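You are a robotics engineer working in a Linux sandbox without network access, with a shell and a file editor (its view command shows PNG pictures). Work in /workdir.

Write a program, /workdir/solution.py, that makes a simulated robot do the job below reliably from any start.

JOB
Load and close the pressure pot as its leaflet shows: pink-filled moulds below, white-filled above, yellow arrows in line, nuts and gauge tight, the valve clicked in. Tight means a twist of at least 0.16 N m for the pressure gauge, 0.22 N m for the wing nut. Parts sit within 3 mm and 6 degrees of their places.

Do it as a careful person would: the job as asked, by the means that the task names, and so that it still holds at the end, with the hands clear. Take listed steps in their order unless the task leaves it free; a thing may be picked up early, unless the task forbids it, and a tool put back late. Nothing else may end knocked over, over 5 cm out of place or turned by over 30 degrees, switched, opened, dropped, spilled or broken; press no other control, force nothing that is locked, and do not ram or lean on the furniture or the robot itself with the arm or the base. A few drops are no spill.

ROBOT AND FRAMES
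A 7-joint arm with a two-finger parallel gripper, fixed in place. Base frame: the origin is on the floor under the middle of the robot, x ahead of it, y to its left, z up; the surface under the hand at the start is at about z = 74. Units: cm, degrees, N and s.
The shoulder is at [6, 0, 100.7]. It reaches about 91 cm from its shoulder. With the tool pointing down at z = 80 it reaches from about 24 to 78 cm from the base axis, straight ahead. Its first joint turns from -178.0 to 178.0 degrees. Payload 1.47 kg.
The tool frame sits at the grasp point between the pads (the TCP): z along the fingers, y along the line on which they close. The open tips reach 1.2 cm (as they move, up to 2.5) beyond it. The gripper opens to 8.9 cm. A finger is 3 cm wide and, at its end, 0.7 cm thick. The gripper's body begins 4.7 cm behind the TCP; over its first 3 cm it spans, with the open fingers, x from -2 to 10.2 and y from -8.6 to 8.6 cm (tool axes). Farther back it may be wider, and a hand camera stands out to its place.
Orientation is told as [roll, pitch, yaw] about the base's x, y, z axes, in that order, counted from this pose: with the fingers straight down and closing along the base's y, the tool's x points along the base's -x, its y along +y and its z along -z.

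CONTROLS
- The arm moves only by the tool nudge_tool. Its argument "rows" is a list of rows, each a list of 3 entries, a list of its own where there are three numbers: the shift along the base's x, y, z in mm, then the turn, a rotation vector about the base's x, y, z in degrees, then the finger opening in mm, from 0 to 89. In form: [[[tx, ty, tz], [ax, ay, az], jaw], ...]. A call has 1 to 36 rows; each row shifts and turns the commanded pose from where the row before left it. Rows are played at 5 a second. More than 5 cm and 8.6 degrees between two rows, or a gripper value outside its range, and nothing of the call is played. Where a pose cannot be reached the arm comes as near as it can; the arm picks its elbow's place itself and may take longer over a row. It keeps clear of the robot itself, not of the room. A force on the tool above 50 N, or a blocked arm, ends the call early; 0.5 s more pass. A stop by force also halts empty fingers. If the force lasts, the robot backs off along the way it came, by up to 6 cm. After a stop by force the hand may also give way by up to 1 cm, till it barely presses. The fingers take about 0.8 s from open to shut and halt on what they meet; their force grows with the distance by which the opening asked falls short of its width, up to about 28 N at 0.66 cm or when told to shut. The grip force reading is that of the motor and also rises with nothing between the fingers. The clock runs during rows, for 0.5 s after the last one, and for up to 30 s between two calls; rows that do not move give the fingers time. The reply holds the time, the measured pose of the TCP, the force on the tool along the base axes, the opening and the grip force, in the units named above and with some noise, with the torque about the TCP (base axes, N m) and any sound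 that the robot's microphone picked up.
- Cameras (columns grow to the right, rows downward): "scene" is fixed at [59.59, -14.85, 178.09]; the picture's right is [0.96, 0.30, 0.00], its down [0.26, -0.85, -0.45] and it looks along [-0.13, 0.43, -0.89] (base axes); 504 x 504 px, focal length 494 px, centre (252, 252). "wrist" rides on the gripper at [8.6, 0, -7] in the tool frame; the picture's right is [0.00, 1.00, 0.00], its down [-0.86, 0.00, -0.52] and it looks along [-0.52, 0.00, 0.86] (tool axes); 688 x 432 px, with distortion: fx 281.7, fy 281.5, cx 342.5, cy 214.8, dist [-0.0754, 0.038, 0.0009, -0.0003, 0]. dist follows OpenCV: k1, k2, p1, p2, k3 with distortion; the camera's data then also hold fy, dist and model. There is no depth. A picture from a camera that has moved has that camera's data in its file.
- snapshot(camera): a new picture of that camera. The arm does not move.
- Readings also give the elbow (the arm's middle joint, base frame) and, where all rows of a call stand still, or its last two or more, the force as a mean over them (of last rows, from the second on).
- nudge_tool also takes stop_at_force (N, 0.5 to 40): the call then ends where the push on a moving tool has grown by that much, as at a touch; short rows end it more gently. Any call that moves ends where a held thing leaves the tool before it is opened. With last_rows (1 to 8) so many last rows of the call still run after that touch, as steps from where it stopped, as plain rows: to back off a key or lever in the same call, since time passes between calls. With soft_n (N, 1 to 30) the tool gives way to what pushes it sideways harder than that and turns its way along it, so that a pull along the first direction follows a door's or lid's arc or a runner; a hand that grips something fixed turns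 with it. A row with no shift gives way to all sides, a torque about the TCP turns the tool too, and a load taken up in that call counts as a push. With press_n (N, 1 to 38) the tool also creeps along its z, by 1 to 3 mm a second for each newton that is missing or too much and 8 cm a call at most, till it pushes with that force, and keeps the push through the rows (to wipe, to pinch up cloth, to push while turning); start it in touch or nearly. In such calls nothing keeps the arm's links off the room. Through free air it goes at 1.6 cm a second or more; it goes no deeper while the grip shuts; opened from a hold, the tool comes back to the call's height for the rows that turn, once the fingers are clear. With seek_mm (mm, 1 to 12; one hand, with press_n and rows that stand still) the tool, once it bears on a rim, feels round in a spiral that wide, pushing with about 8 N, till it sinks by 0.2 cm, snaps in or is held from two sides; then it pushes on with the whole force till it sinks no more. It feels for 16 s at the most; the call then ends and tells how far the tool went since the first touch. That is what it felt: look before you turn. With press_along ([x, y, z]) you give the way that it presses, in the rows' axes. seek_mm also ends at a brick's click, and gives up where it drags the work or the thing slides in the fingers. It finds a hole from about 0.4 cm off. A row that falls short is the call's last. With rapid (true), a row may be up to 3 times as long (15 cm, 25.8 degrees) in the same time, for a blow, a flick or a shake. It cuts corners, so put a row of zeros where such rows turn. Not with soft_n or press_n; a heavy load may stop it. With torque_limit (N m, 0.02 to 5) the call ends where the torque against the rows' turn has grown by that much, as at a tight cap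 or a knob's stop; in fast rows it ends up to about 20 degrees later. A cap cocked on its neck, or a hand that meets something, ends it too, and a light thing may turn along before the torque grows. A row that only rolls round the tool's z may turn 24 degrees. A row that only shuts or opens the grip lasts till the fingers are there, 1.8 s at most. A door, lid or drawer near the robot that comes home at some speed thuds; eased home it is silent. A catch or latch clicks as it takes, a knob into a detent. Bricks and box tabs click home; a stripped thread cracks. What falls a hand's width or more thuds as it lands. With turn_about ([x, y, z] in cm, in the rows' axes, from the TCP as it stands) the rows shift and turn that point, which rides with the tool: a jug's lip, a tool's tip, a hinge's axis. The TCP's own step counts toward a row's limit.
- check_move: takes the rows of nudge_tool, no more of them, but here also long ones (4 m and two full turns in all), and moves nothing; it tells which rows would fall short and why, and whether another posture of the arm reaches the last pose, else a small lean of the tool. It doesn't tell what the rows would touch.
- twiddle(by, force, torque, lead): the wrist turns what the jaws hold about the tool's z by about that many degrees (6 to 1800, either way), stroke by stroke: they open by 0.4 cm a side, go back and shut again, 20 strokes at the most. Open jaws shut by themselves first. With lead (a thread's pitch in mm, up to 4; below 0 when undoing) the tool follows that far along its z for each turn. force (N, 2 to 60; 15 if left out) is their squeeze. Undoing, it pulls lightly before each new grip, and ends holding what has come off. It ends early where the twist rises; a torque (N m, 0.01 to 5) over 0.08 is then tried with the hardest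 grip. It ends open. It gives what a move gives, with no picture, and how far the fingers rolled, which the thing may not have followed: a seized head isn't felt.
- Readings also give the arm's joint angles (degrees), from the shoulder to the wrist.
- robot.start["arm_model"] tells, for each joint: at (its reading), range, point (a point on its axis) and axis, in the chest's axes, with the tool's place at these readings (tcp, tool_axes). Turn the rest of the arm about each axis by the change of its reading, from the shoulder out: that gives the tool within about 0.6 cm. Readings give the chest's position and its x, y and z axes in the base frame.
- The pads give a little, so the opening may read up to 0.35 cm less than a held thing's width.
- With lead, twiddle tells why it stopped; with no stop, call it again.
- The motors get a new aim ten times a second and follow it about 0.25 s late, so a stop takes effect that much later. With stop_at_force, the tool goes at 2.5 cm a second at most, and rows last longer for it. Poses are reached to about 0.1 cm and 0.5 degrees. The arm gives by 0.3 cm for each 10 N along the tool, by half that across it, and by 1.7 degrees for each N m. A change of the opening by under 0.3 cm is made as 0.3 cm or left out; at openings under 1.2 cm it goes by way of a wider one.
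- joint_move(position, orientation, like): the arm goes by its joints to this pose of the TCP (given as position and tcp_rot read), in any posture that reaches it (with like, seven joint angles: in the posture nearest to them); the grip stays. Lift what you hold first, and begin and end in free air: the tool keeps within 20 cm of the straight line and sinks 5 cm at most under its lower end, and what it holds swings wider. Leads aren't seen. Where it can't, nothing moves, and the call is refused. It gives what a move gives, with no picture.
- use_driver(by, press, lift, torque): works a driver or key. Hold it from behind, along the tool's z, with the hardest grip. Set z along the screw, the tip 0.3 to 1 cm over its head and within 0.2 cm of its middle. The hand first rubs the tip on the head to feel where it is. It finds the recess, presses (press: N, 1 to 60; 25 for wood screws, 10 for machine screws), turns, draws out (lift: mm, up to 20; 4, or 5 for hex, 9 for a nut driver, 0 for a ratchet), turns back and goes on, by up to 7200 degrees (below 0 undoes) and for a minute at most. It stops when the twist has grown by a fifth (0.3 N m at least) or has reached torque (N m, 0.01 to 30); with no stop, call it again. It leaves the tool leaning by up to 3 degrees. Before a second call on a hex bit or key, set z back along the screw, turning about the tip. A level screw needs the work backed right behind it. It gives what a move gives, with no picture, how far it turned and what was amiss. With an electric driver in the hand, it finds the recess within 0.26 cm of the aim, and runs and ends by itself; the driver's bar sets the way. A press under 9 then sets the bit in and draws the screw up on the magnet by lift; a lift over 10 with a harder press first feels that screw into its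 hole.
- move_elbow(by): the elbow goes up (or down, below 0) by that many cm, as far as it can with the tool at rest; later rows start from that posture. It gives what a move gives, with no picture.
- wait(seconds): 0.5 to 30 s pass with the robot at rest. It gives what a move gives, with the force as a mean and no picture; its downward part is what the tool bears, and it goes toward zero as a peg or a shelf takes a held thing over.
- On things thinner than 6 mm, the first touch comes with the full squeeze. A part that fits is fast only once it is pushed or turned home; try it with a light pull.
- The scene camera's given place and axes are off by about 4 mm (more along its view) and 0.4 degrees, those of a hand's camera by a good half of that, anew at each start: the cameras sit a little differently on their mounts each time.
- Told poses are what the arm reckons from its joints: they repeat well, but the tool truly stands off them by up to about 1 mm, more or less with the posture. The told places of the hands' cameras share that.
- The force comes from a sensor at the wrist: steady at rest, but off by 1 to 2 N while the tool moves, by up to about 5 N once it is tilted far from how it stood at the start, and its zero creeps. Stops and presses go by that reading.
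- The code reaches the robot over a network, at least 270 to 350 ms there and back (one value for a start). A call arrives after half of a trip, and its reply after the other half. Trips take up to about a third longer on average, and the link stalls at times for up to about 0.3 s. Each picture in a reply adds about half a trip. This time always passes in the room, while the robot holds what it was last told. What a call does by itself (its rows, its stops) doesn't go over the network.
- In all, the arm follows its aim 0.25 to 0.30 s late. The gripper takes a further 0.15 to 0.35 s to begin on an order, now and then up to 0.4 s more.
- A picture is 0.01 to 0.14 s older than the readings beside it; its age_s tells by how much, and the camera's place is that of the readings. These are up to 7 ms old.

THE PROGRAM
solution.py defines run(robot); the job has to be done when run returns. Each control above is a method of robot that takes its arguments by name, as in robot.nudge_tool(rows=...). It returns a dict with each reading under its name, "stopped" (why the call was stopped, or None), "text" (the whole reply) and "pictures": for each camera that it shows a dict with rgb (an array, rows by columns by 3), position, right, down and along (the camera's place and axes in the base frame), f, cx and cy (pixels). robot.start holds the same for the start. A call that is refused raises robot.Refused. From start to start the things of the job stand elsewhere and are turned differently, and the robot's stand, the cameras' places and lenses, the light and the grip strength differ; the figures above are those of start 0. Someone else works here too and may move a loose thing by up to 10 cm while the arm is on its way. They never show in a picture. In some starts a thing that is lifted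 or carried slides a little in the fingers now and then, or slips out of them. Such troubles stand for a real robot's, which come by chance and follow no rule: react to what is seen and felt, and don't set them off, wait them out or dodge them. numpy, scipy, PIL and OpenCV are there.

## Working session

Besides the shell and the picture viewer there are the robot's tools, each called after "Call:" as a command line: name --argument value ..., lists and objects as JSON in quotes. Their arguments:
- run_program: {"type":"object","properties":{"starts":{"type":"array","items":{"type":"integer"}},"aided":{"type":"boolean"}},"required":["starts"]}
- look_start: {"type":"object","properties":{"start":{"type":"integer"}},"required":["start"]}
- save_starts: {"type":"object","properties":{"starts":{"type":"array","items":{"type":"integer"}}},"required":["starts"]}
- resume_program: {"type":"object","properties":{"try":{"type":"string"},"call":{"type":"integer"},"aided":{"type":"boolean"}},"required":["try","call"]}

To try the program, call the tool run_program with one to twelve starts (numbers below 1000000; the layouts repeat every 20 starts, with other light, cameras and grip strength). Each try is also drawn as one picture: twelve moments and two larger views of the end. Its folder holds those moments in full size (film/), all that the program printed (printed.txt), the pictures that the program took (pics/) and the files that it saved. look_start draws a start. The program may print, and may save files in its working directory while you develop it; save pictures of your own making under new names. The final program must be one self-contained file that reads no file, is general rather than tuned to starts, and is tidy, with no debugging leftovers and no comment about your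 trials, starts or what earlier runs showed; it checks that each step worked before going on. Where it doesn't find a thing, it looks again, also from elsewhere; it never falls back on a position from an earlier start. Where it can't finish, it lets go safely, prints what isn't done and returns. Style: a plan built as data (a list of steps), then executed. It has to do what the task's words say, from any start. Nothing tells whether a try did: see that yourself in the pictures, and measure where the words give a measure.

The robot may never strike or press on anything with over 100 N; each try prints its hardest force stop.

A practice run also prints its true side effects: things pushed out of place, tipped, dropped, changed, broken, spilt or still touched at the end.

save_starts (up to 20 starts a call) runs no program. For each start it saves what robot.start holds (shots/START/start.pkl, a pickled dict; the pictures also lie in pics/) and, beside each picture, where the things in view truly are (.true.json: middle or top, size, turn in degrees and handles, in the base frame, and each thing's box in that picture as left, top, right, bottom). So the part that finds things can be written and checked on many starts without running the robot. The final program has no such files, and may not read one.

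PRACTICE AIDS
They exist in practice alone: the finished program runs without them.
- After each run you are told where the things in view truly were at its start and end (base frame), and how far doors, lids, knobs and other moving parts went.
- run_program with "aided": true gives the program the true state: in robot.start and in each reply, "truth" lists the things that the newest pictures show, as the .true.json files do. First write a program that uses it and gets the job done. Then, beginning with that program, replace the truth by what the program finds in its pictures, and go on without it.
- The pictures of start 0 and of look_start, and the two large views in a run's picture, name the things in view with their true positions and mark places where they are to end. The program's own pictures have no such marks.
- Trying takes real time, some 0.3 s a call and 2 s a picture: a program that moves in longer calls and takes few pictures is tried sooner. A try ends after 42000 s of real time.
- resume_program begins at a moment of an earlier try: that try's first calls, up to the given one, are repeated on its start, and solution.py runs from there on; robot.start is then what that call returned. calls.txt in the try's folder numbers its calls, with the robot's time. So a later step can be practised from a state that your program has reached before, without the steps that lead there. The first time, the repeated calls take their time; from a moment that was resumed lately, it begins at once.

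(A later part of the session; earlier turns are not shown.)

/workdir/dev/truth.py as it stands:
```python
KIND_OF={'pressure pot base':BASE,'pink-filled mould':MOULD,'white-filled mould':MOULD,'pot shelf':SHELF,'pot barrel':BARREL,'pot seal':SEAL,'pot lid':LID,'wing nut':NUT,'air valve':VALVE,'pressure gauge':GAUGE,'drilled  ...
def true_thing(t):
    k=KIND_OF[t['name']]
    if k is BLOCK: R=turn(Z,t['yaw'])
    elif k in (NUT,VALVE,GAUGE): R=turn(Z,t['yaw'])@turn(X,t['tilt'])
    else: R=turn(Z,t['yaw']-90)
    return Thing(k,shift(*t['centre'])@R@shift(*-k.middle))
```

```bash
cd /workdir && cat src/5_vision.py
```

```text
# ---------------------------------------------------------------- seeing

# Each colour as (low, high, softness) of log red/green, log blue/green and log brightness, counted from the table's.
COLOURS = {
    'table': ((-0.008, 0.015, 0.012), (-0.025, 0.02, 0.025), (-0.9, 0.5, 0.2)),
    'steel': ((-0.09, -0.03, 0.02), (0.085, 0.19, 0.03), (-0.9, 0.7, 0.2)),
    'glass': ((-0.08, -0.028, 0.01), (-0.02, 0.045, 0.015), (-0.5, 0.5, 0.2)),
    'white': ((-0.09, 0.0, 0.03), (0.08, 0.2, 0.03), (-0.1, 1.0, 0.15)),
    'grey': ((-0.11, -0.04, 0.04), (0.1, 0.2, 0.04), (-0.6, 0.6, 0.2)),
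    'black': ((-0.2, 0.05, 0.06), (0.0, 0.3, 0.08), (-4.0, -0.8, 0.3)),
    'blue': ((-0.6, -0.2, 0.05), (0.38, 0.8, 0.08), (-1.5, 0.4, 0.2)),
    'magenta': ((0.4, 1.4, 0.15), (0.6, 1.6, 0.15), (-1.6, 0.4, 0.2)),
    'fill': ((-0.08, 0.36, 0.06), (0.08, 0.36, 0.05), (-0.3, 1.0, 0.2)),
    'pink': ((0.17, 0.4, 0.06), (0.18, 0.36, 0.06), (-0.4, 0.6, 0.2)),
    'red': ((0.5, 1.4, 0.15), (-0.2, 0.12, 0.08), (-1.6, 0.3, 0.2)),
    'yellow': ((0.0, 0.18, 0.08), (-1.5, -0.4, 0.15), (-0.6, 0.5, 0.2)),
    'brass': ((0.0, 0.3, 0.1), (-1.3, -0.35, 0.12), (-1.6, 0.5, 0.2)),
    'wood': ((0.14, 0.24, 0.03), (-0.32, -0.15, 0.04), (-1.1, 0.0, 0.2)),
}
# Each edge channel as weights of red, green and blue, scaled so that a clear edge is a step of about 1.
# Shiny metal may be lighter or darker than its surroundings, so any step in either of two channels counts there.
CHANNELS = {
    'blue': [(-3, 0, 3)], 'yellow': [(1.5, 1.5, -3)], 'magenta': [(1.5, -3, 1.5)], 'green': [(-1, 2, -1)],
    'red': [(3, -3, 0)], 'dark': [(-1, -1, -1)], 'light': [(1, 1, 1)], 'paper': [(-10, 0, 10)],
    'glass': [(-30, 25, 5)], 'wood': [(5, 0, -5)], 'shiny': [(0.8, 0.8, 0.8), (-7, 0, 7)],
}


def tones(rgb):
    level = np.log(cv2.GaussianBlur(rgb.astype(np.float32), (0, 0), 0.9) + 8)
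    return np.dstack([level[..., 0] - level[..., 1], level[..., 2] - level[..., 1], np.log(np.exp(level).mean(2))])


def table_tone(pictures):
    """The commonest bright colour in the pictures, which is the table's."""
    pixels = np.vstack([tones(picture['rgb'])[:260:2, ::2].reshape(-1, 3) for picture in pictures])
    pixels = pixels[pixels[:, 2] > np.median(pixels[:, 2]) - 0.5]
    counts, reds, blues = np.histogram2d(pixels[:, 0], pixels[:, 1], 200, [(-0.4, 0.6), (-0.7, 0.3)])
    red, blue = np.unravel_index(cv2.GaussianBlur(counts, (0, 0), 1.5).argmax(), counts.shape)
    return np.median(pixels[length(pixels[:, :2] - [reds[red], blues[blue]]) < 0.025], 0)


class Eye:
    """What is learnt about the wrist camera: the table's colour in it, and how far it sits off its told place."""

    def __init__(self, pictures):
        self.table_tone = table_tone(pictures)
        tint = np.exp([self.table_tone[0], 0, self.table_tone[1]])
        self.table_rgb = (tint / tint.mean() * np.exp(self.table_tone[2]) - 8).astype(np.float32)
        self.mount = np.eye(4)


class View:
    """One picture of the wrist camera."""

    def __init__(self, picture, eye, opening):
        self.picture, self.eye, self.cache = picture, eye, {}
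        self.told = shift(*picture['position'])
        axes = np.transpose([picture['right'], picture['down'], picture['along']])
        self.told[:3, :3] = Rotation.from_matrix(axes).as_matrix()
        self.tones = tones(picture['rgb']) - eye.table_tone
        self.open = np.pad(np.ones(np.subtract(self.tones.shape[:2], 6), np.float32), 3)
        self.hide(finger_solids(opening) + BODY[:1], inverse(CAMERA @ eye.mount))

    @property
    def camera(self):
        return self.told @ self.eye.mount

    def pixels(self, local):
        """Where points given in the camera's axes show in the picture."""
        lens = self.picture
        k1, k2, p1, p2, k3 = lens['dist']
        depth = np.maximum(local[..., 2], 0.01)
        x, y = np.clip(local[..., 0] / depth, -3, 3), np.clip(local[..., 1] / depth, -3, 3)
        r = x * x + y * y
        gain = 1 + r * (k1 + r * (k2 + r * k3))
        return np.stack([lens['cx'] + lens['f'] * (x * gain + 2 * p1 * x * y + p2 * (r + 2 * x * x)),
                         lens['cy'] + lens['fy'] * (y * gain + 2 * p2 * x * y + p1 * (r + 2 * y * y))], -1)

    def project(self, points):
        return self.pixels(carry(inverse(self.camera), points))

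    def hide(self, solids, pose):
        """Leaves out the pixels that the solids cover; the pose is given in the camera's axes."""
        covered = np.zeros(self.open.shape, np.uint8)
        for piece in (piece for solid in solids if solid.colour != 'glass' for piece in solid.convex_pieces()):
            corners = self.pixels(carry(pose, piece))
            cv2.fillConvexPoly(covered, cv2.convexHull(np.clip(corners, -2000, 2000).astype(np.int32)), 1)
        self.open = self.open * (1 - cv2.dilate(covered, np.ones((5, 5))))

    def without(self, things):
        view = copy(self)
        for thing in things:
            view.hide(thing.kind.solids, inverse(self.camera) @ thing.pose)
        return view

    def likeness(self, colour):
        if colour not in self.cache:
            low, high, softness = np.transpose(COLOURS[colour])
            excess = np.maximum(np.maximum(low - self.tones, self.tones - high), 0) / softness
            self.cache[colour] = np.exp(-0.5 * np.sum(excess ** 2, 2)).astype(np.float32)
        return self.cache[colour]

    def share(self, colour, points):
        """How well the points have the colour; None if most of them are hidden."""
        at = self.project(points).T[::-1]
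        shown = map_coordinates(self.open, at, order=0)
        return None if shown.mean() < 0.5 else np.average(map_coordinates(self.likeness(colour), at, order=1), weights=shown)

    def steps(self, name, lines):
        """The steps of a channel along bundles of lines in the picture, each across 2.5 pixels."""
        if (name,) not in self.cache:
            layers = [self.picture['rgb'] / self.eye.table_rgb @ np.float32(weights) for weights in CHANNELS[name]]
            self.cache[name,] = [cv2.GaussianBlur(layer, (0, 0), 1.5 if name == 'glass' else 0.7) for layer in layers]
        profiles = np.array([map_coordinates(layer, np.moveaxis(lines, -1, 0)[::-1], order=1, mode='nearest').mean(2)
                             for layer in self.cache[name,]])
        steps = profiles[..., :-10] - profiles[..., 10:]
        return steps[0] if len(steps) == 1 else np.linalg.norm(steps, axis=0)


@lru_cache(None)
def top_marks(kind, rest):
    """What a resting thing shows from above: for each colour, the points that have it."""
    cell = 0.1 if kind.radius < 5 else 0.2
    solids = [solid for solid in kind.solids if solid.colour]
    skins = [carry(kind.rests[rest] @ shift(*-kind.middle * [1, 1, 0]), solid.skin(0.7 * cell)) for solid in solids]
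    points, owner = np.vstack(skins), np.repeat(np.arange(len(skins)), [len(skin) for skin in skins])
    order = np.argsort(points[:, 2], kind='stable')
    half = int((np.abs(points[:, :2]).max() + 2) / cell)
    rows, columns = np.transpose(np.round(points[order, :2] / cell).astype(int) + half)
    top, height = np.full((2 * half + 1,) * 2, -1), np.zeros((2 * half + 1,) * 2)
    top[rows, columns], height[rows, columns] = owner[order], points[order, 2]
    gap, nearest = distance_transform_edt(~binary_fill_holes(top >= 0), cell, return_indices=True)
    names = np.where(top >= 0, np.array([solid.colour for solid in solids])[top], '')
    names = np.where((gap > 0.2) & (gap < 0.7 + kind.radius / 15), 'table', names)
    height = height[tuple(nearest)]
    spots = np.dstack([(np.indices(top.shape).transpose(1, 2, 0) - half) * cell, height])
    return {name: spots[(names == name) & (height < 8)] for name in np.unique(names) if name}


class TopMap:
    """Several views laid over each other as a map seen from above, for any colour and height."""

    def __init__(self, views, low, high, cell):
        self.views, self.low, self.cell = views, np.array(low[:2], float), cell
        self.spots = np.stack(np.meshgrid(*[np.arange(a, b, cell) for a, b in zip(low[:2], high[:2])], indexing='ij'), -1)
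        self.pixels, self.layers = {}, {}

    def layer(self, colour, height):
        if height not in self.pixels:
            points = np.dstack([self.spots, np.full(self.spots.shape[:2], TABLE + height)])
            self.pixels[height] = [view.project(points.reshape(-1, 3)).reshape(self.spots.shape).astype(np.float32)
                                   for view in self.views]
        if (colour, height) not in self.layers:
            pairs = list(zip(self.views, self.pixels[height]))
            seen = sum(cv2.remap(view.open, at, None, cv2.INTER_LINEAR) for view, at in pairs)
            alike = sum(cv2.remap(view.likeness(colour) * view.open, at, None, cv2.INTER_LINEAR) for view, at in pairs)
            self.layers[colour, height] = (alike + 0.002) / (seen + 0.01)
        return self.layers[colour, height]

    def share(self, colour, points):
        """For each spot of the map, how well the points have the colour if they are put there."""
        half = int(np.abs(points[:, :2]).max() / self.cell) + 1
        index = np.round(points[:, :2] / self.cell).astype(int) + half
        spacing = 0.4 if np.ptp(points[:, 2]) < 3 else 2.0
        levels = np.round(points[:, 2] / spacing) * spacing
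        total = 0
        for level in np.unique(levels):
            kernel = np.zeros((2 * half + 1,) * 2, np.float32)
            np.add.at(kernel, tuple(index[levels == level].T), 1 / len(points))
            total = total + cv2.filter2D(self.layer(colour, round(level, 1)), -1, kernel, borderType=cv2.BORDER_CONSTANT)
        return total

    def search(self, kind, rest, count=1, floor=0.0, yaws=None):
        """The best places for a kind of thing in one of its rests, `floor` over the table, as (score, pose)."""
        lie = kind.rests[rest]
        if yaws is None:
            period = kind.period if lie[2, 2] > 0.9 else 360
            yaws = np.linspace(0, period, int(period / np.clip(150 * self.cell / kind.radius, 3, 15)) + 1, endpoint=False)
        moves = shift(z=floor) @ turn(Z, yaws)
        best, choice = np.zeros(self.spots.shape[:2], np.float32), np.zeros(self.spots.shape[:2], int)
        for index, move in enumerate(moves):
            shares = [self.share(colour, carry(move, points)) for colour, points in top_marks(kind, rest).items()
                      if colour != 'table' or floor == 0]
            score = np.exp(np.mean(np.log(np.maximum(shares, 0) + 0.01), 0))
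            choice[score > best], best = index, np.maximum(best, score)
        found = []
        for _ in range(count):
            spot = np.unravel_index(best.argmax(), best.shape)
            pose = shift(*self.spots[spot], TABLE) @ moves[choice[spot]] @ lie @ shift(*-kind.middle * [1, 1, 0])
            found.append((float(best[spot]), pose))
            best[length(self.spots - self.spots[spot]) < 2.5 + kind.radius / 4] = 0
        return found


Fit = namedtuple('Fit', 'pose support samples')
Edges = namedtuple('Edges', 'points tangents face_a face_b outward channel')


def solid_edges(solid, spacing):
    """Groups of (points, tangent, one face's normal, the other's, outward direction) along a solid's edges."""
    for line, sign in ((solid.outline, 1), (solid.hole, -1)):
        if line is None:
            continue
        normals = np.c_[sign * outward_normals(line), np.zeros(len(line))]
        flat, side = along_outline(line, spacing)
        top, bottom = (np.c_[flat, np.full(len(flat), z)] for z in (solid.z1, solid.z0))
        wall, run = normals[side], np.cross(Z, normals[side])
        if solid.flat or solid.edge == 'shiny':
            yield top, run, Z, 0 * Z, wall
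        if solid.edge == 'shiny':
            yield bottom, run, -Z, 0 * Z, wall
        elif sign < 0 and not solid.flat:
            yield top, run, -wall, 0 * Z, wall
            yield bottom, run, wall, 0 * Z, wall
        if sign > 0 and not solid.flat:
            yield top, run, Z, wall, wall + Z
            yield bottom, run, -Z, wall, wall - Z
            before = np.roll(normals, 1, 0)
            for z in np.arange(solid.z0 + 0.15, solid.z1 - 0.1, spacing):
                yield np.c_[line, np.full(len(line), z)], Z, before, normals, before + normals


@lru_cache(None)
def edges_of(kind):
    """Samples of a kind's edges. One shows as an outline where just one of its two faces looks at the camera."""
    pieces = []
    for solid in (solid for solid in kind.solids if solid.edge):
        for points, *directions in solid_edges(solid, min(0.6, kind.radius / 12)):
            directions = [np.broadcast_to(d, points.shape) @ solid.frame[:3, :3].T for d in directions]
            points = carry(solid.frame, points)
            bare = np.ones(len(points), bool)
            for other in (other for other in kind.solids if other is not solid and other.colour == solid.colour):
                beside = carry(inverse(other.frame), points + 0.08 * unit(directions[-1]))
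                bare &= ~(other.covers(beside[:, :2]) & (beside[:, 2] > other.z0) & (beside[:, 2] < other.z1))
            pieces.append([field[bare] for field in (points, *directions, np.full(len(points), solid.edge))])
    return Edges(*map(np.concatenate, zip(*pieces)))


def trace_edges(kind, pose, view, reach):
    """Looks for each outline sample within `reach` pixels of where the pose puts it.

    Gives the samples, where they were found, the normals of the search and the steps in brightness.
    """
    edges = edges_of(kind)
    camera = place_of(inverse(pose) @ view.camera)
    sight = camera - edges.points
    shown = np.flatnonzero((np.sum(sight * edges.face_a, 1) > 0) != (np.sum(sight * edges.face_b, 1) > 0))
    for solid in (solid for solid in kind.solids if solid.colour and not solid.ring and solid.z1 - solid.z0 > 0.25):
        shown = shown[~solid.blocks(edges.points[shown], camera)]
    at = view.project(carry(pose, edges.points[shown]))
    free = map_coordinates(view.open, at.T[::-1], order=0) > 0
    shown, at = shown[free], at[free]
    along = unit(view.project(carry(pose, edges.points[shown] + 0.01 * edges.tangents[shown])) - at)
    normals = along[:, ::-1] * [1, -1]
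    normals *= np.sign(np.sum((view.project(carry(pose, edges.points[shown] + 0.01 * edges.outward[shown])) - at) * normals, 1))[:, None]
    offsets = np.arange(-reach - 1.5, reach + 1.51, 0.25)
    lines = at[:, None, None] + offsets[:, None, None] * normals[:, None, None] + np.array([-1.2, 0, 1.2])[:, None] * along[:, None, None]
    offsets = offsets[5:-5]
    steps = np.zeros((len(shown), len(offsets)))
    for name in np.unique(edges.channel[shown]):
        steps[edges.channel[shown] == name] = view.steps(name, lines[edges.channel[shown] == name])
    peak = (steps * (1 - 0.3 * (offsets / reach) ** 2)).argmax(1) if len(shown) else np.zeros(0, int)
    near = np.exp(-0.5 * ((offsets - offsets[peak, None]) / 1.0) ** 2) * np.maximum(steps, 1e-6) ** 4
    found = at + (near @ offsets / near.sum(1))[:, None] * normals
    strength = np.where((peak > 0) & (peak < len(offsets) - 1), steps[np.arange(len(shown)), peak], 0)
    return edges.points[shown], found, normals, np.clip((strength - 0.1) / 0.3, 0, 1)


ON_TABLE = (1.0, 1.0, 0.0, 0.0, 0.0, 10.0)
FREE = (1.0, 1.0, 1.0, 8.0, 8.0, 10.0)
MOUNT_PLAY = (0.3, 0.3, 0.3, 0.3, 0.3, 0.3)


def fit_resting(kind, pose, views, scale=1.0, **options):
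    """Fits a thing that rests on a level surface. A nut that lies flat may have rolled, which is left out of its pose."""
    play = scale * np.array(ON_TABLE)
    if kind is not NUT:
        return fit_edges(kind, pose, views, play, **options)
    flat = abs(pose[2, 2]) < 0.2
    pivot = shift(*carry(pose, kind.middle[None])[0]) @ turn(Z, heading(pose[:3, 2]))
    starts = [pivot @ turn(Z, yaw * scale) @ inverse(pivot) @ pose @ turn(Z, roll)
              for yaw, roll in zip(*grid((0, -12, 12), (0, -17, 17) if flat else (0,)))]
    best = max((fit_edges(kind, start, views, play + [0, 0, 0, 4 * flat, 0, 0], pivot, **options) for start in starts),
               key=lambda fit: fit.support)
    return best._replace(pose=best.pose @ turn(Z, -wrapped(heading(best.pose[2, 1::-1]), 180))) if flat else best


def fit_edges(kind, pose, views, play=ON_TABLE, pivot=None, reaches=(7, 4, 2.5, 2), calibrate=False):
    """Moves the pose till the kind's outlines lie on those in the views.

    `play` tells how far it may shift and turn along the axes of `pivot`; with `calibrate` the camera's mount
    is fitted too. Gives the pose, the share of the outline that the views confirm, and the samples in view.
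    """
    pivot = shift(*carry(pose, kind.middle[None])[0]) if pivot is None else pivot
    eye, start = views[0].eye, inverse(pivot) @ pose
    scales = np.r_[play, MOUNT_PLAY if calibrate else ()]
    values = np.zeros(len(scales))

    def apply(values):
        if calibrate:
            eye.mount = small_move(values[6:] * scales[6:])
        return pivot @ small_move(values[:6] * scales[:6]) @ start

    def misses(values, traces):
        pose = apply(values)
        return np.concatenate([np.sum((view.project(carry(pose, points)) - found) * normals, 1)
                               for view, (points, found, normals, _) in zip(views, traces)])

    for reach in reaches:
        traces = [trace_edges(kind, apply(values), view, reach) for view in views]
        trust = np.concatenate([trace[3] for trace in traces])
        if len(trust) < 8:
            return Fit(pose, 0.0, 0)
        now = misses(values, traces)
        slopes = np.transpose([misses(values + 0.01 * probe, traces) - now for probe in np.eye(len(values))]) / 0.01
        change = np.zeros(len(values))
        for spread in np.geomspace(reach / 2, max(reach / 6, 0.5), 6):
            weights = trust / (1 + ((now + slopes @ change) / spread) ** 2)
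            change = -np.linalg.solve((slopes.T * weights) @ slopes + 2 * np.eye(len(values)), (slopes.T * weights) @ now + 2 * values)
        values = values + change
    support = np.mean(trust * (np.abs(misses(values, traces)) < 1.2))
    return Fit(apply(values), float(support), len(trust))
```

```bash
cd /workdir && cat src/8_scene.py; cat dev/shim.py dev/meta.py dev/lg dev/x_tight.py dev/build.py; ls; ls tries 2>/dev/null
```

```text
# ---------------------------------------------------------------- keeping track of things

INVENTORY = ((BASE, 1), (LEAFLET, 1), (LID, 1), (SHELF, 1), (SEAL, 1), (BARREL, 1), (MOULD, 4), (GAUGE, 1), (VALVE, 1),
             (NUT, 4), (BLOCK, 1))
WORK_AREA = (-25, -60), (105, 100)
IN_BLOCK = 0.9


class Scene:
    """Where things are, and the looking that keeps this true."""

    def __init__(self, arm, mover):
        self.arm, self.mover, self.eye, self.table = arm, mover, None, None
        self.things = [Thing(kind) for kind, count in INVENTORY for _ in range(count)]
        self.base = self.things[0]
        self.base.seat = BASE_SEAT

    def known(self, *left_out):
        return [thing for thing in self.things if thing.pose is not None and thing not in left_out]

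    def loose(self, kind):
        return [thing for thing in self.things if thing.kind is kind and not thing.seat]

    def pot(self):
        return [thing for thing in self.things if thing.seat]

    def occupant(self, seat):
        return next((thing for thing in self.things if thing.seat is seat), None)

    def seat_pose(self, seat):
        """Where a seat is, also while its support is still missing."""
        support = self.occupant(seat.support)
        return (support.pose if support else self.seat_pose(seat.support)) @ seat.place

    def relief(self, *left_out):
        return Relief(self.known(*left_out))

    def view(self):
        return View(self.arm.picture(), self.eye, self.arm.width)

    def look(self, target, distance, slant=0, side=0):
        """Takes the empty hand to where its camera sees the target."""
        relief = self.relief()
        self.mover.travel(self.mover.viewpoint(target, distance, relief, slant, side), relief, opening=WIDE_OPEN)
        return self.view()

    def overview(self, reach=51, bearing=0):
        """Pictures of the whole table, from an arc high over it."""
        pictures = []
        for angle in np.arange(-30, 96, 25) + bearing:
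            pose = (shift(*self.mover.chain.shoulder[:2]) @ turn(Z, angle) @ shift(reach, 0, TABLE + 32)
                    @ turn(Z, 180) @ turn(Y, 31) @ HAND_DOWN)
            self.mover.travel(pose, self.relief(), opening=WIDE_OPEN)
            pictures.append(self.arm.picture())
        self.eye = self.eye or Eye(pictures)
        return [View(picture, self.eye, WIDE_OPEN) for picture in pictures]

    def search_table(self, wanted):
        """Finds the wanted things anywhere on the table, looking again from elsewhere if need be."""
        for reach, bearing in ((51, 0), (60, 12), (42, -12)):
            wanted = self.find(wanted, self.overview(reach, bearing), *WORK_AREA, 0.4)
            if not wanted:
                break
        return wanted

    def taken(self, candidate, others):
        """Whether another thing is known to be where the candidate would be."""
        return any(length(carry(other.pose, other.kind.rough_skin)[:, :2] - candidate.middle[:2]).min() < 0.7
                   for other in others if {candidate.kind, other.kind} != {GAUGE, BLOCK})

    def settle(self, kind, pose, views):
        """Fits a thing that rests on the table, or a gauge that may stand in the drilled block."""
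        floors = (0, IN_BLOCK) if kind is GAUGE and pose[2, 2] > 0.9 else (0,)
        fits = [fit_resting(kind, raised(pose, floor), views, reaches=(5, 3, 2, 2)) for floor in floors]
        return max(fits, key=lambda fit: fit.support)

    def find(self, wanted, views, low, high, cell):
        """Looks for the wanted things in a part of the table, and gives those that are not there."""
        top, missing = TopMap(views, low, high, cell), list(wanted)
        for kind, count in INVENTORY:
            if not any(thing.kind is kind for thing in missing) or kind is LEAFLET and self.base in missing:
                continue
            yaws = heading(self.base.middle - self.mover.chain.shoulder) + np.arange(-60, 61, 3) if kind is LEAFLET else None
            candidates = []
            for rest in range(len(kind.rests)):
                for score, pose in top.search(kind, rest, count + 2, yaws=yaws):
                    if score > 0.15:
                        fit = self.settle(kind, pose, views)
                        candidates.append((score * fit.support * min(fit.samples / 60, 1), Thing(kind, fit.pose)))
            for worth, candidate in sorted(candidates, key=lambda pair: -pair[0]):
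                seekers = [thing for thing in missing if thing.kind is kind]
                if seekers and worth > (0.44 if kind is NUT else 0.22) and not self.taken(candidate, self.known(*missing)):
                    thing = min(seekers, key=lambda t: 0 if t.pose is None else length(t.middle - candidate.middle))
                    self.adopt(thing, candidate.pose, views)
                    missing.remove(thing)
        return missing

    def adopt(self, thing, pose, views):
        if thing.pose is None or apart(thing.pose, pose) > 1:
            thing.pinkness = 0.0
        thing.pose = pose
        if thing.kind is MOULD:
            fills = carry(pose, np.vstack([np.c_[circle(0.6, 0, y), np.full(24, 1.6)] for y in FILLS]))
            thing.pinkness = max([thing.pinkness] + [view.share('pink', fills) or 0 for view in views])

    def survey(self):
        """Finds all things, and the part of the table that they span."""
        missing = [thing for thing in self.search_table(self.things) if thing.kind is not BLOCK]
        if missing:
            raise Trouble('could not find: ' + ', '.join(thing.kind.name for thing in missing))
        points = np.vstack([carry(thing.pose, thing.kind.rough_skin) for thing in self.known()])
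        self.table = cv2.convexHull(points[points[:, 2] < TABLE + 2, :2].astype(np.float32))

    def calibrate(self):
        """Measures the base from several sides, and with it how the camera sits on the hand."""
        for _ in range(3):
            self.locate(self.base)
            views = [self.look(place_of(self.base.pose) + 2 * Z, distance, slant, side) for slant, side, distance in
                     ((0, 0, 27), (30, -90, 27), (30, 90, 27), (-15, 45, 25), (30, 0, 24))]
            fit = fit_edges(BASE, self.base.pose, views, (1, 1, 0.1, 0.1, 0.1, 10), None, (8, 6, 4, 2.5, 2, 2), True)
            if fit.support > 0.8:
                self.base.pose = fit.pose
                return
            self.eye.mount = np.eye(4)
        raise Trouble('could not measure the base')

    def gone(self, thing, view):
        """Whether the view shows that a thing is no longer where it was."""
        view = view.without(other for other in self.known(thing) if other.middle[2] > thing.middle[2] + 0.3)
        if view.share('table', thing.middle[None]) is None:
            return False
        fit = fit_resting(thing.kind, thing.pose, [view], 0.5, reaches=(6, 3, 2))
        return fit.samples > 30 and fit.support < 0.25

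    def locate(self, thing):
        """Measures a loose thing from close by, and makes sure of its neighbours. Searches if it has moved."""
        over_pot = not thing.seat and length((thing.middle - self.base.middle)[:2]) < 10
        if over_pot and self.search_pot(thing):
            return
        for side in (0, 60, -60, 30):
            expected = thing.middle
            view = self.look(expected, 16 + 0.9 * thing.kind.radius, abs(side) / 4, side)
            near = [other for other in self.known(thing) if length(other.middle - expected) < 14 + other.kind.radius]
            moved = [other for other in near if not other.seat and other.kind is not LEAFLET and self.gone(other, view)]
            span = 12 + thing.kind.radius
            missing = self.find([thing] + moved, [view], expected - span, expected + span, 0.2)
            if missing:
                missing = self.search_table(missing)
                if thing in missing:
                    break
            elif length(thing.middle - expected) < 3:
                return
        if thing.seat or not self.search_pot(thing):
            raise Trouble(f'could not find the {thing.kind.name}')

    def search_pot(self, thing):
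        """Looks for a loose thing on the pot: lying on one of its levels, or askew where it was last seen."""
        kind, middle = thing.kind, place_of(self.base.pose)
        floors = [PLATE_TOP, DISC_TOP] + [self.occupant(seat).pose[2, 3] + top - TABLE for seat, top in
                                          ((SHELF_SEAT, SHELF_TOP), (LID_SEAT, LID_TOP)) if self.occupant(seat)]
        others = [other for other in self.known(thing) if other.kind is kind or not other.seat]
        views = [self.look(middle + floors[-1] * Z, 24, 20, side).without(others) for side in (-60, 60)]
        top = TopMap(views, middle - 12, middle + 12, 0.2)
        fits = [fit_resting(kind, pose, views) for floor in floors for rest in range(len(kind.rests))
                for score, pose in top.search(kind, rest, 2, floor) if score > 0.15]
        if thing.lowest > TABLE + PLATE_TOP:
            fits.append(fit_edges(kind, thing.pose, views, FREE))
        best = max(fits, key=lambda fit: fit.support * min(fit.samples / 100, 1), default=Fit(None, 0, 0))
        if best.support * min(best.samples / 100, 1) < 0.6:
            return False
        self.adopt(thing, best.pose, views)
        return True

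    def uncovered(self, thing, views):
        """The views without what stands higher than a thing."""
        higher = [other for other in self.known(thing) if other.kind is not LEAFLET and other.pose[2, 3] > thing.pose[2, 3] + 0.3]
        return [view.without(higher) for view in views]

    def move_pot(self, part, pose):
        """Notes a new pose of one part of the pot; after more than a slight change the others go along."""
        change, skin = pose @ inverse(part.pose), carry(part.pose, part.kind.rough_skin)
        for thing in self.pot() if length(carry(change, skin) - skin).max() > 0.3 else [part]:
            thing.pose = change @ thing.pose

    def track_pot(self, seat, views):
        """Brings the pose of the part in a seat up to date. False if the views don't show it there."""
        part = self.occupant(seat)
        fit = fit_resting(part.kind, part.pose, self.uncovered(part, views), 0.25)
        if fit.support > 0.45:
            self.move_pot(part, fit.pose)
        return fit.support > 0.27 or fit.samples < 40

    def find_pot(self):
        """Makes sure of where the pot stands, by its lid or else by its base, and searches if it has moved."""
        part = self.occupant(LID_SEAT) or self.base
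        for _ in range(3):
            views = [self.look(place_of(part.pose), 30, 20, side) for side in (-60, 60)]
            if self.track_pot(part.seat, views):
                return
            middle, views = place_of(part.pose), [view.without(self.known(*self.pot())) for view in views]
            pose = TopMap(views, middle - 24, middle + 24, 0.3).search(part.kind, 0, floor=middle[2] - TABLE)[0][1]
            self.move_pot(part, fit_resting(part.kind, pose, views).pose)
        raise Trouble('could not find the pot')

    def inspect(self, thing, support=None):
        """Measures a part on the pot from two sides, and with it the part in the seat `support`."""
        views = [self.look(thing.middle, 17 + thing.kind.radius, 25, side) for side in (-60, 60)]
        if support and not self.track_pot(support, views):
            raise Trouble('the pot has moved')
        return fit_edges(MOULD_IN_TRAY if thing.kind is MOULD else thing.kind, thing.pose, self.uncovered(thing, views), FREE)




# ================= dev shim
import pickle, time, traceback, sys
_L=open('log.txt','w'); _M=dict(pics={},fits=[],states={},calls={}); _S=dict(n=CALL0,t=0,truth=[],job=None,depth=0,troubles=[])
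_KINDS={k.name:k for k in globals().values() if isinstance(k,Kind)}
_SEATS=[BASE_SEAT,*LOWER_TRAYS,SHELF_SEAT,*UPPER_TRAYS,BARREL_SEAT,SEAL_SEAT,LID_SEAT,*NUT_SEATS,VALVE_PORT,GAUGE_PORT]
def _f(a,d=2): return '('+' '.join('%.*f'%(d,x) for x in np.ravel(a))+')'
def _log(*a): print(*a,file=_L); _L.flush()
class _Proxy:
    def __init__(s,robot): s.r=robot; s.Refused=robot.Refused; s.start=dict(robot.start)
    def __getattr__(s,name):
        def call(**k):
            try: o=getattr(s.r,name)(**k)
            except s.r.Refused as e: _log('   REFUSED',name,str(e)[:300]); raise
            _S['n']+=1; n=_S['n']; _S['t']=o.get('t',_S['t'])
            if name=='snapshot':
                p=o['pictures'][k['camera']]; p['n']=n; _S['truth']=o.get('truth',[]); a=_S['job'].arm
                _M['pics'][n]=dict({x:y for x,y in p.items() if x!='rgb'},truth=_S['truth'],tool=a.pose,w=a.width)
            else:
                _M['calls'][n]=(name,k,{x:y for x,y in o.items() if x not in('pictures','truth')})
                ex={x:y for x,y in k.items() if x not in('rows','position','orientation','like','press_along')}
                r=k.get('rows'); tx=[l for l in o['text'].split('\n') if any(w in l for w in('heard','left the','sank','felt','short'))]
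                _log('   c%d %.0fs'%(n,_S['t']),name[:5],*(['%dr'%len(r),_f(np.sum([x[0] for x in r],0),1),'%.0f°'%length(np.sum([x[1] for x in r],0)),'j%.0f'%r[-1][2]] if r else []),ex or '','>',_f(o['position']),'F'+_f(o['ft_force'],1),'Tz%.2f'%o['ft_torque'][2],'w%.2f'%o['grip_width'],str(o['stopped'] or '')[:70],' | '.join(tx)[:250])
            return o
        return call
def _err(kind,pose):
    c=[true_thing(t) for t in _S['truth'] if t['name'] in KIND_OF and KIND_OF[t['name']].name==kind.name]
    if not c: return None
    m=Thing(kind,pose).middle; o=min(c,key=lambda o:length(o.middle-m))
    return np.r_[m-o.middle,wrapped(heading(pose[:3,0])-heading(o.pose[:3,0]),kind.period) if kind.period else 0]
def _hook(fn):
  def w(kind,pose,views,*a,**k):
    f=fn(kind,pose,views,*a,**k); who=sys._getframe(1).f_code.co_name
    if who=='<genexpr>' and sys._getframe(2).f_code.co_name=='sight': who='sight'
    if who not in('<listcomp>','<genexpr>','settle','fit_resting'):
        e=_err(kind,f.pose); d=f.pose@inverse(pose); job=_S['job']
        _M['fits'].append(dict(who=who,kind=kind.name,pose=pose,pics=[v.picture['n'] for v in views],args=a,fit=tuple(f),err=e,mount=views[0].eye.mount,things=_things(job),step=_S.get('step')))
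        if who!='gone' or f.support<.3: _log('  fit#%d'%(len(_M['fits'])-1),who,kind.name,[v.picture['n'] for v in views],'s%.2f n%d'%(f.support,f.samples),'d'+_f(Thing(kind,f.pose).middle-Thing(kind,pose).middle),_f(rotation_vector(d),1),'' if e is None else 'err'+_f(e))
    return f
  return w
fit_edges=_hook(fit_edges); fit_resting=_hook(fit_resting)
def _things(job): return [(t.kind.name,t.pose,None if t.seat is None else _SEATS.index(t.seat),t.pinkness) for t in job.scene.things]
def _trace(cls,name,show=lambda a,r:''):
    fn=getattr(cls,name)
    def w(*a,**k):
        _log(' >',name,*[x.kind.name for x in a if hasattr(x,'kind')]); r=fn(*a,**k); s=show(a,r)
        if s: _log(' =',name,s)
        return r
    setattr(cls,name,w)
def _tilt(p): return '%.0f'%angle_between(p[:3,2],-Z)
_trace(Scene,'locate',lambda a,r:_f(a[1].middle)+' pink%.2f err'%a[1].pinkness+_f(_err(a[1].kind,a[1].pose) if _err(a[1].kind,a[1].pose) is not None else []))
_trace(Scene,'search_table',lambda a,r:'missing '+str([t.kind.name for t in r]))
for _n in('next_carry','relocation'): _trace(Planner,_n,lambda a,r:'cost%.1f w%.1f final%d tilt %s>%s'%(r.cost,r.grip.width,r.final,_tilt(a[1].pose@r.grip.pose),_tilt(r.goal@r.grip.pose)))
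for _n in('set_down','fit_in','let_go'): _trace(Hand,_n)
_trace(Hand,'pick',lambda a,r:'' if r else '!! MOVED')
_trace(Hand,'lower',lambda a,r:'%.2f'%r); _trace(Hand,'feel_in',lambda a,r:'%s %.2f'%(r,a[0].thing.pose[2,3]-a[1][2,3]))
for _n in('screw','press_valve'): _trace(Fastener,_n,lambda a,r:'%s %.0f'%(r,a[1].turned))
_trace(Fastener,'stroke',lambda a,r:'%.0f° T%.2f'%(r[0]-a[2],r[1]))
def _tn(t):
    c=[x for x in _S['truth'] if KIND_OF.get(x['name']) and KIND_OF[x['name']].name==t.kind.name]
    if not c: return ''
    x=min(c,key=lambda x:length(np.array(x['centre'])-t.middle)); return ' true z%.1f yaw%.0f'%(x['centre'][2],x['yaw'])
_trace(Fastener,'sight_nut',lambda a,r:'%s z%.2f yaw%.0f err'%(r,a[1].middle[2],heading(a[1].pose[:3,0]))+_f(_err(NUT,a[1].pose) if _err(NUT,a[1].pose) is not None else [])+_tn(a[1]))
_trace(Fastener,'fork',lambda a,r:'lean %s arc %.0f..%.0f'%(_tilt(r.tool_at(0.)),r.first,r.last)); _trace(Fastener,'clamp',lambda a,r:'tilt %s arc %.0f..%.0f'%(_tilt(r.tool_at(0.)),r.first,r.last))
_trace(Scene,'inspect',lambda a,r:'s%.2f tilt%.1f'%(r.support,angle_between(r.pose[:3,2],Z))); _trace(Scene,'find_pot'); _trace(Scene,'search_pot',lambda a,r:str(r))
_trace(Job,'confirm',lambda a,r:'off'+_f(Thing(r.kind,_M['fits'][-1]['fit'][0]).middle-r.middle))
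_trace(Hand,'put_back')
_init=Trouble.__init__
def _ti(s,*a): _init(s,*a); _log('!! TROUBLE',*a); _S['troubles'].append('%d:%s'%(_S.get('step',-1),str(a[0])[:60]))
Trouble.__init__=_ti
_perform=perform
def perform(robot,job,step):
    i=[k for k,s in enumerate(PLAN) if s is step][0]; _S['step']=i; _S['job']=job; sc=job.scene
    if STATE and i<STATE['step']: return None
    if STATE and i==STATE['step']:
        for t,(k,p,s,pk) in zip(sc.things,STATE['things']): t.pose,t.seat,t.pinkness=None if p is None else np.array(p),None if s is None else _SEATS[s],pk
        sc.eye=Eye.__new__(Eye); sc.eye.__dict__.update({k:np.array(v,np.float32 if k=='table_rgb' else float) for k,v in STATE['eye'].items()}); sc.table=np.array(STATE['table'],np.float32); job.arm.aim=np.array(STATE['aim']); job.arm.jaw=STATE['jaw']; [setattr(sc.things[int(k)],'turned',v) for k,v in STATE['turned'].items()]
    if sc.eye: _M['states'][i]=dict(step=i,call=_S['n'],things=_things(job),eye=dict(sc.eye.__dict__),table=sc.table,aim=job.arm.aim,jaw=job.arm.jaw,turned={k:t.turned for k,t in enumerate(sc.things)},start=_S['start'])
    if i>LAST: return 'dev stop'
    _log('STEP',i,step.text,'call',_S['n'],'t%.0f cpu%.0f'%(_S['t'],time.process_time()))
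    return _perform(robot,job,step)
_run=run
def run(robot):
    p=_Proxy(robot); keys=('arm_model','chest position','chest axes')
    if STATE: p.start.update(STATE['start'])
    _S['start']={k:p.start[k] for k in keys}
    import io,contextlib; out=io.StringIO()
    try:
        with contextlib.redirect_stdout(out): _run(p)
    except Exception: _log(traceback.format_exc()); print(traceback.format_exc()[-600:])
    finally:
        if _S['job'] and _S['job'].scene.eye: _M['eye']=dict(_S['job'].scene.eye.__dict__); _M['end']=_things(_S['job'])
        pickle.dump(_M,open('meta.pkl','wb')); _log(out.getvalue()); print(out.getvalue()[:70].strip(),_S['troubles'][:8])
import glob,pickle
exec(open('/workdir/dev/truth.py').read())
KINDS={k.name:k for k in list(globals().values()) if isinstance(k,Kind)}
class Run:
    def __init__(s,name):
        s.d=sorted(glob.glob(f'/workdir/runs/{name}*'))[0]; s.M=pickle.load(open(s.d+'/meta.pkl','rb')); s.fits=s.M['fits']
        s.files=dict(zip(sorted(s.M['pics'])[::-1],sorted(glob.glob(s.d+'/pics/*_wrist.png'),key=lambda f:int(f.split('/')[-1].split('_')[0]))[::-1]))
        s.eye=Eye.__new__(Eye); s.eye.__dict__.update(s.M['eye'])
    def view(s,n):
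        p=dict(s.M['pics'][n]); p['rgb']=cv2.imread(s.files[n])[...,::-1].copy(); return View(p,s.eye,p['w'])
    def truth(s,n,kind=None): return [true_thing(t) for t in s.M['pics'][n]['truth'] if t['name'] in KIND_OF and (kind is None or KIND_OF[t['name']] is kind)]
    def show(s,i,r=110,k=4,dots=True,j=0,kind=None,pose=None,gain=1.3):
        f=s.fits[i]; v=s.view(f['pics'][j]); kind=kind or KINDS[f['kind']]; pose=f['fit'][0] if pose is None else pose
        im=crop(overlay(v,[(kind,pose)] if dots else [],gain,k),v,Thing(kind,pose).middle,r,k).copy(); cv2.putText(im,'%d %s'%(i,f['who']),(3,14),0,.5,(255,255,0),1); return im
def overlay(view,items,gain=1.3,k=2):
    im=cv2.resize(np.clip(view.picture['rgb']*gain,0,255).astype(np.uint8),None,fx=k,fy=k,interpolation=cv2.INTER_CUBIC)
    for kind,pose in items:
        P,f,n,w=trace_edges(kind,pose,view,2)
        if not len(P): continue
        u=view.project(carry(pose,P)); m=np.abs(((u-f)*n).sum(1))
        for a,b,c in zip(u,w,m): cv2.circle(im,tuple(np.round((a+.5)*k-.5).astype(int).tolist()),1 if k>2 else 0,(0,255,0) if b>.5 and c<1.2 else (255,0,0),-1)
    return im
def crop(im,view,point,r,k=2):
    x,y=((view.project(np.array([point]))[0]+.5)*k).astype(int); im=cv2.copyMakeBorder(im,r,r,r,r,cv2.BORDER_CONSTANT); return im[max(y,0):y+2*r,max(x,0):x+2*r]
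#!/bin/bash
# lg RUN FROM TO [calls]: log of steps FROM..TO
f=$(ls -d /workdir/runs/$1* | head -1)/log.txt
awk -v a=$2 -v b=$3 '/^STEP/{s=$2} s>=a&&s<=b' $f | ( [ -n "$4" ] && cat || grep -v "^   c" ) | grep -v "^ > \(locate\|next_carry\|stroke\|fork\|clamp\|sight_nut\|inspect\|confirm\|lower\|let_go\|pick\|search_table\|relocation\)" | sed -E "s/'stop_at_force': /sf/; s/'torque_limit': /tl/; s/stopped in row ([0-9]+): the force on the tool changed.*/STOPF\1/; s/stopped in row ([0-9]+): the torque.*/STOPT\1/; s/-0\.0+([ )])/0\1/g; s/([ (])0\.0+([ )])/\10\2/g; s/([ (])0\.0+([ )])/\10\2/g; s/wing nut/nut/; s/([ (-])0\./\1./g" | cut -c1-190

def _nut_truth(job,nut):
    job.arm.picture()
    c=[t for t in _S['truth'] if t['name']=='wing nut']
    t=min(c,key=lambda t:length(np.array(t['centre'])-nut.middle)); l=[t for t in _S['truth'] if 'lid' in t['name']]
    return 'nut z%.1f yaw%.0f'%(t['centre'][2],t['yaw'])+(' lid %s %s'%(l[0]['centre'],l[0].get('tilt')) if l else '')
def _tighten(job,seats):
    arm,f=job.arm,job.fastener; nuts=[job.scene.occupant(s) for s in seats]; done=set()
    for rnd in range(7):
      for i,nut in enumerate(nuts):
        if i in done: continue
        w=f.fork(nut); axis=place_of(nut.pose)
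        latest=w.last-45; a=latest-(latest+heading(nut.pose[:3,0]))%180
        f.mover.travel(raised(w.tool_at(a),3.2),job.scene.relief(),opening=5.0)
        arm.close_in(raised(w.tool_at(a),2.5)); arm.close_in(w.tool_at(a),.4,stop_at_force=8)
        off=place_of(arm.aim-w.tool_at(a)); ta=lambda x: shift(*off)@w.tool_at(x)
        _log('X nut',i,'round',rnd,'angle %.0f last %.0f'%(a,w.last),_nut_truth(job,nut))
        total=0
        while total<175 and i not in done:
            idle=f.twist(axis); arm.set_jaw(0); a0=a; end=min(w.last,a+180-total)
            try:
              while a<end:
                b=min(a+30,end); a=f.sweep(ta,a,b,3,torque_limit=.12)
                _log('X  a%.0f T%.2f w%.2f F%s %s'%(a-a0,f.twist(axis)-idle,arm.width,_f(arm.force,1),'STOP' if a<b else ''))
                if a<b:
                    _log('X  ',_nut_truth(job,nut))
                    for k in range(30):
                        a=f.sweep(ta,a,a+1.9,3); T=f.twist(axis)-idle
                        _log('X   a%.0f T%.2f w%.2f g%.0f F%s'%(a-a0,T,arm.width,0,_f(arm.force,1)),_nut_truth(job,nut))
                        if T>.36: done.add(i); break
                    if i in done:
                        for k in range(2): arm.rest(1); _log('X   rest T%.2f'%(f.twist(axis)-idle))
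                        break
            except Trouble: pass
            total+=a-a0; nut.pose=nut.pose@turn(-Z,a-a0); f.turned[nut]+=a-a0
            arm.set_jaw(5); _log('X  open; turned %.0f'%f.turned[nut],_nut_truth(job,nut))
            if total<175 and i not in done: a=f.sweep(ta,a,a-180,21)
        arm.go(raised(arm.aim,3.0),1.0)
PLAN[19]=Step('x',_tighten,[NUT_SEATS])
#!/usr/bin/env python3
"""build.py [final] [last=N] [from=RUN:STEP]"""
import sys,glob,pickle,json,numpy as np
a=dict(x.split('=') if '=' in x else (x,1) for x in sys.argv[1:])
s=''.join(open(f).read() for f in sorted(glob.glob('/workdir/src/*.py')))
if 'final' not in a:
    st=None; call=0
    if 'from' in a:
        r,i=a['from'].split(':'); d=glob.glob(f'/workdir/runs/{r}*')[0]; st=pickle.load(open(d+'/meta.pkl','rb'))['states'][int(i)]; call=st['call']; print('resume',d.split('/')[-1],'call',call)
        st=json.loads(json.dumps(st,default=lambda o:o.tolist()))
    s+='\n\nSTATE=%r\nCALL0=%d\nLAST=%s\n'%(st,call,a.get('last',99))+open('/workdir/dev/truth.py').read()+open('/workdir/dev/shim.py').read()
    if 'extra' in a: s+=open(a['extra']).read()
compile(s,'s','exec'); open('/workdir/solution.py','w').write(s)
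dev
pics
runs
shots
solution.py
src
start0
tools.py
view
```

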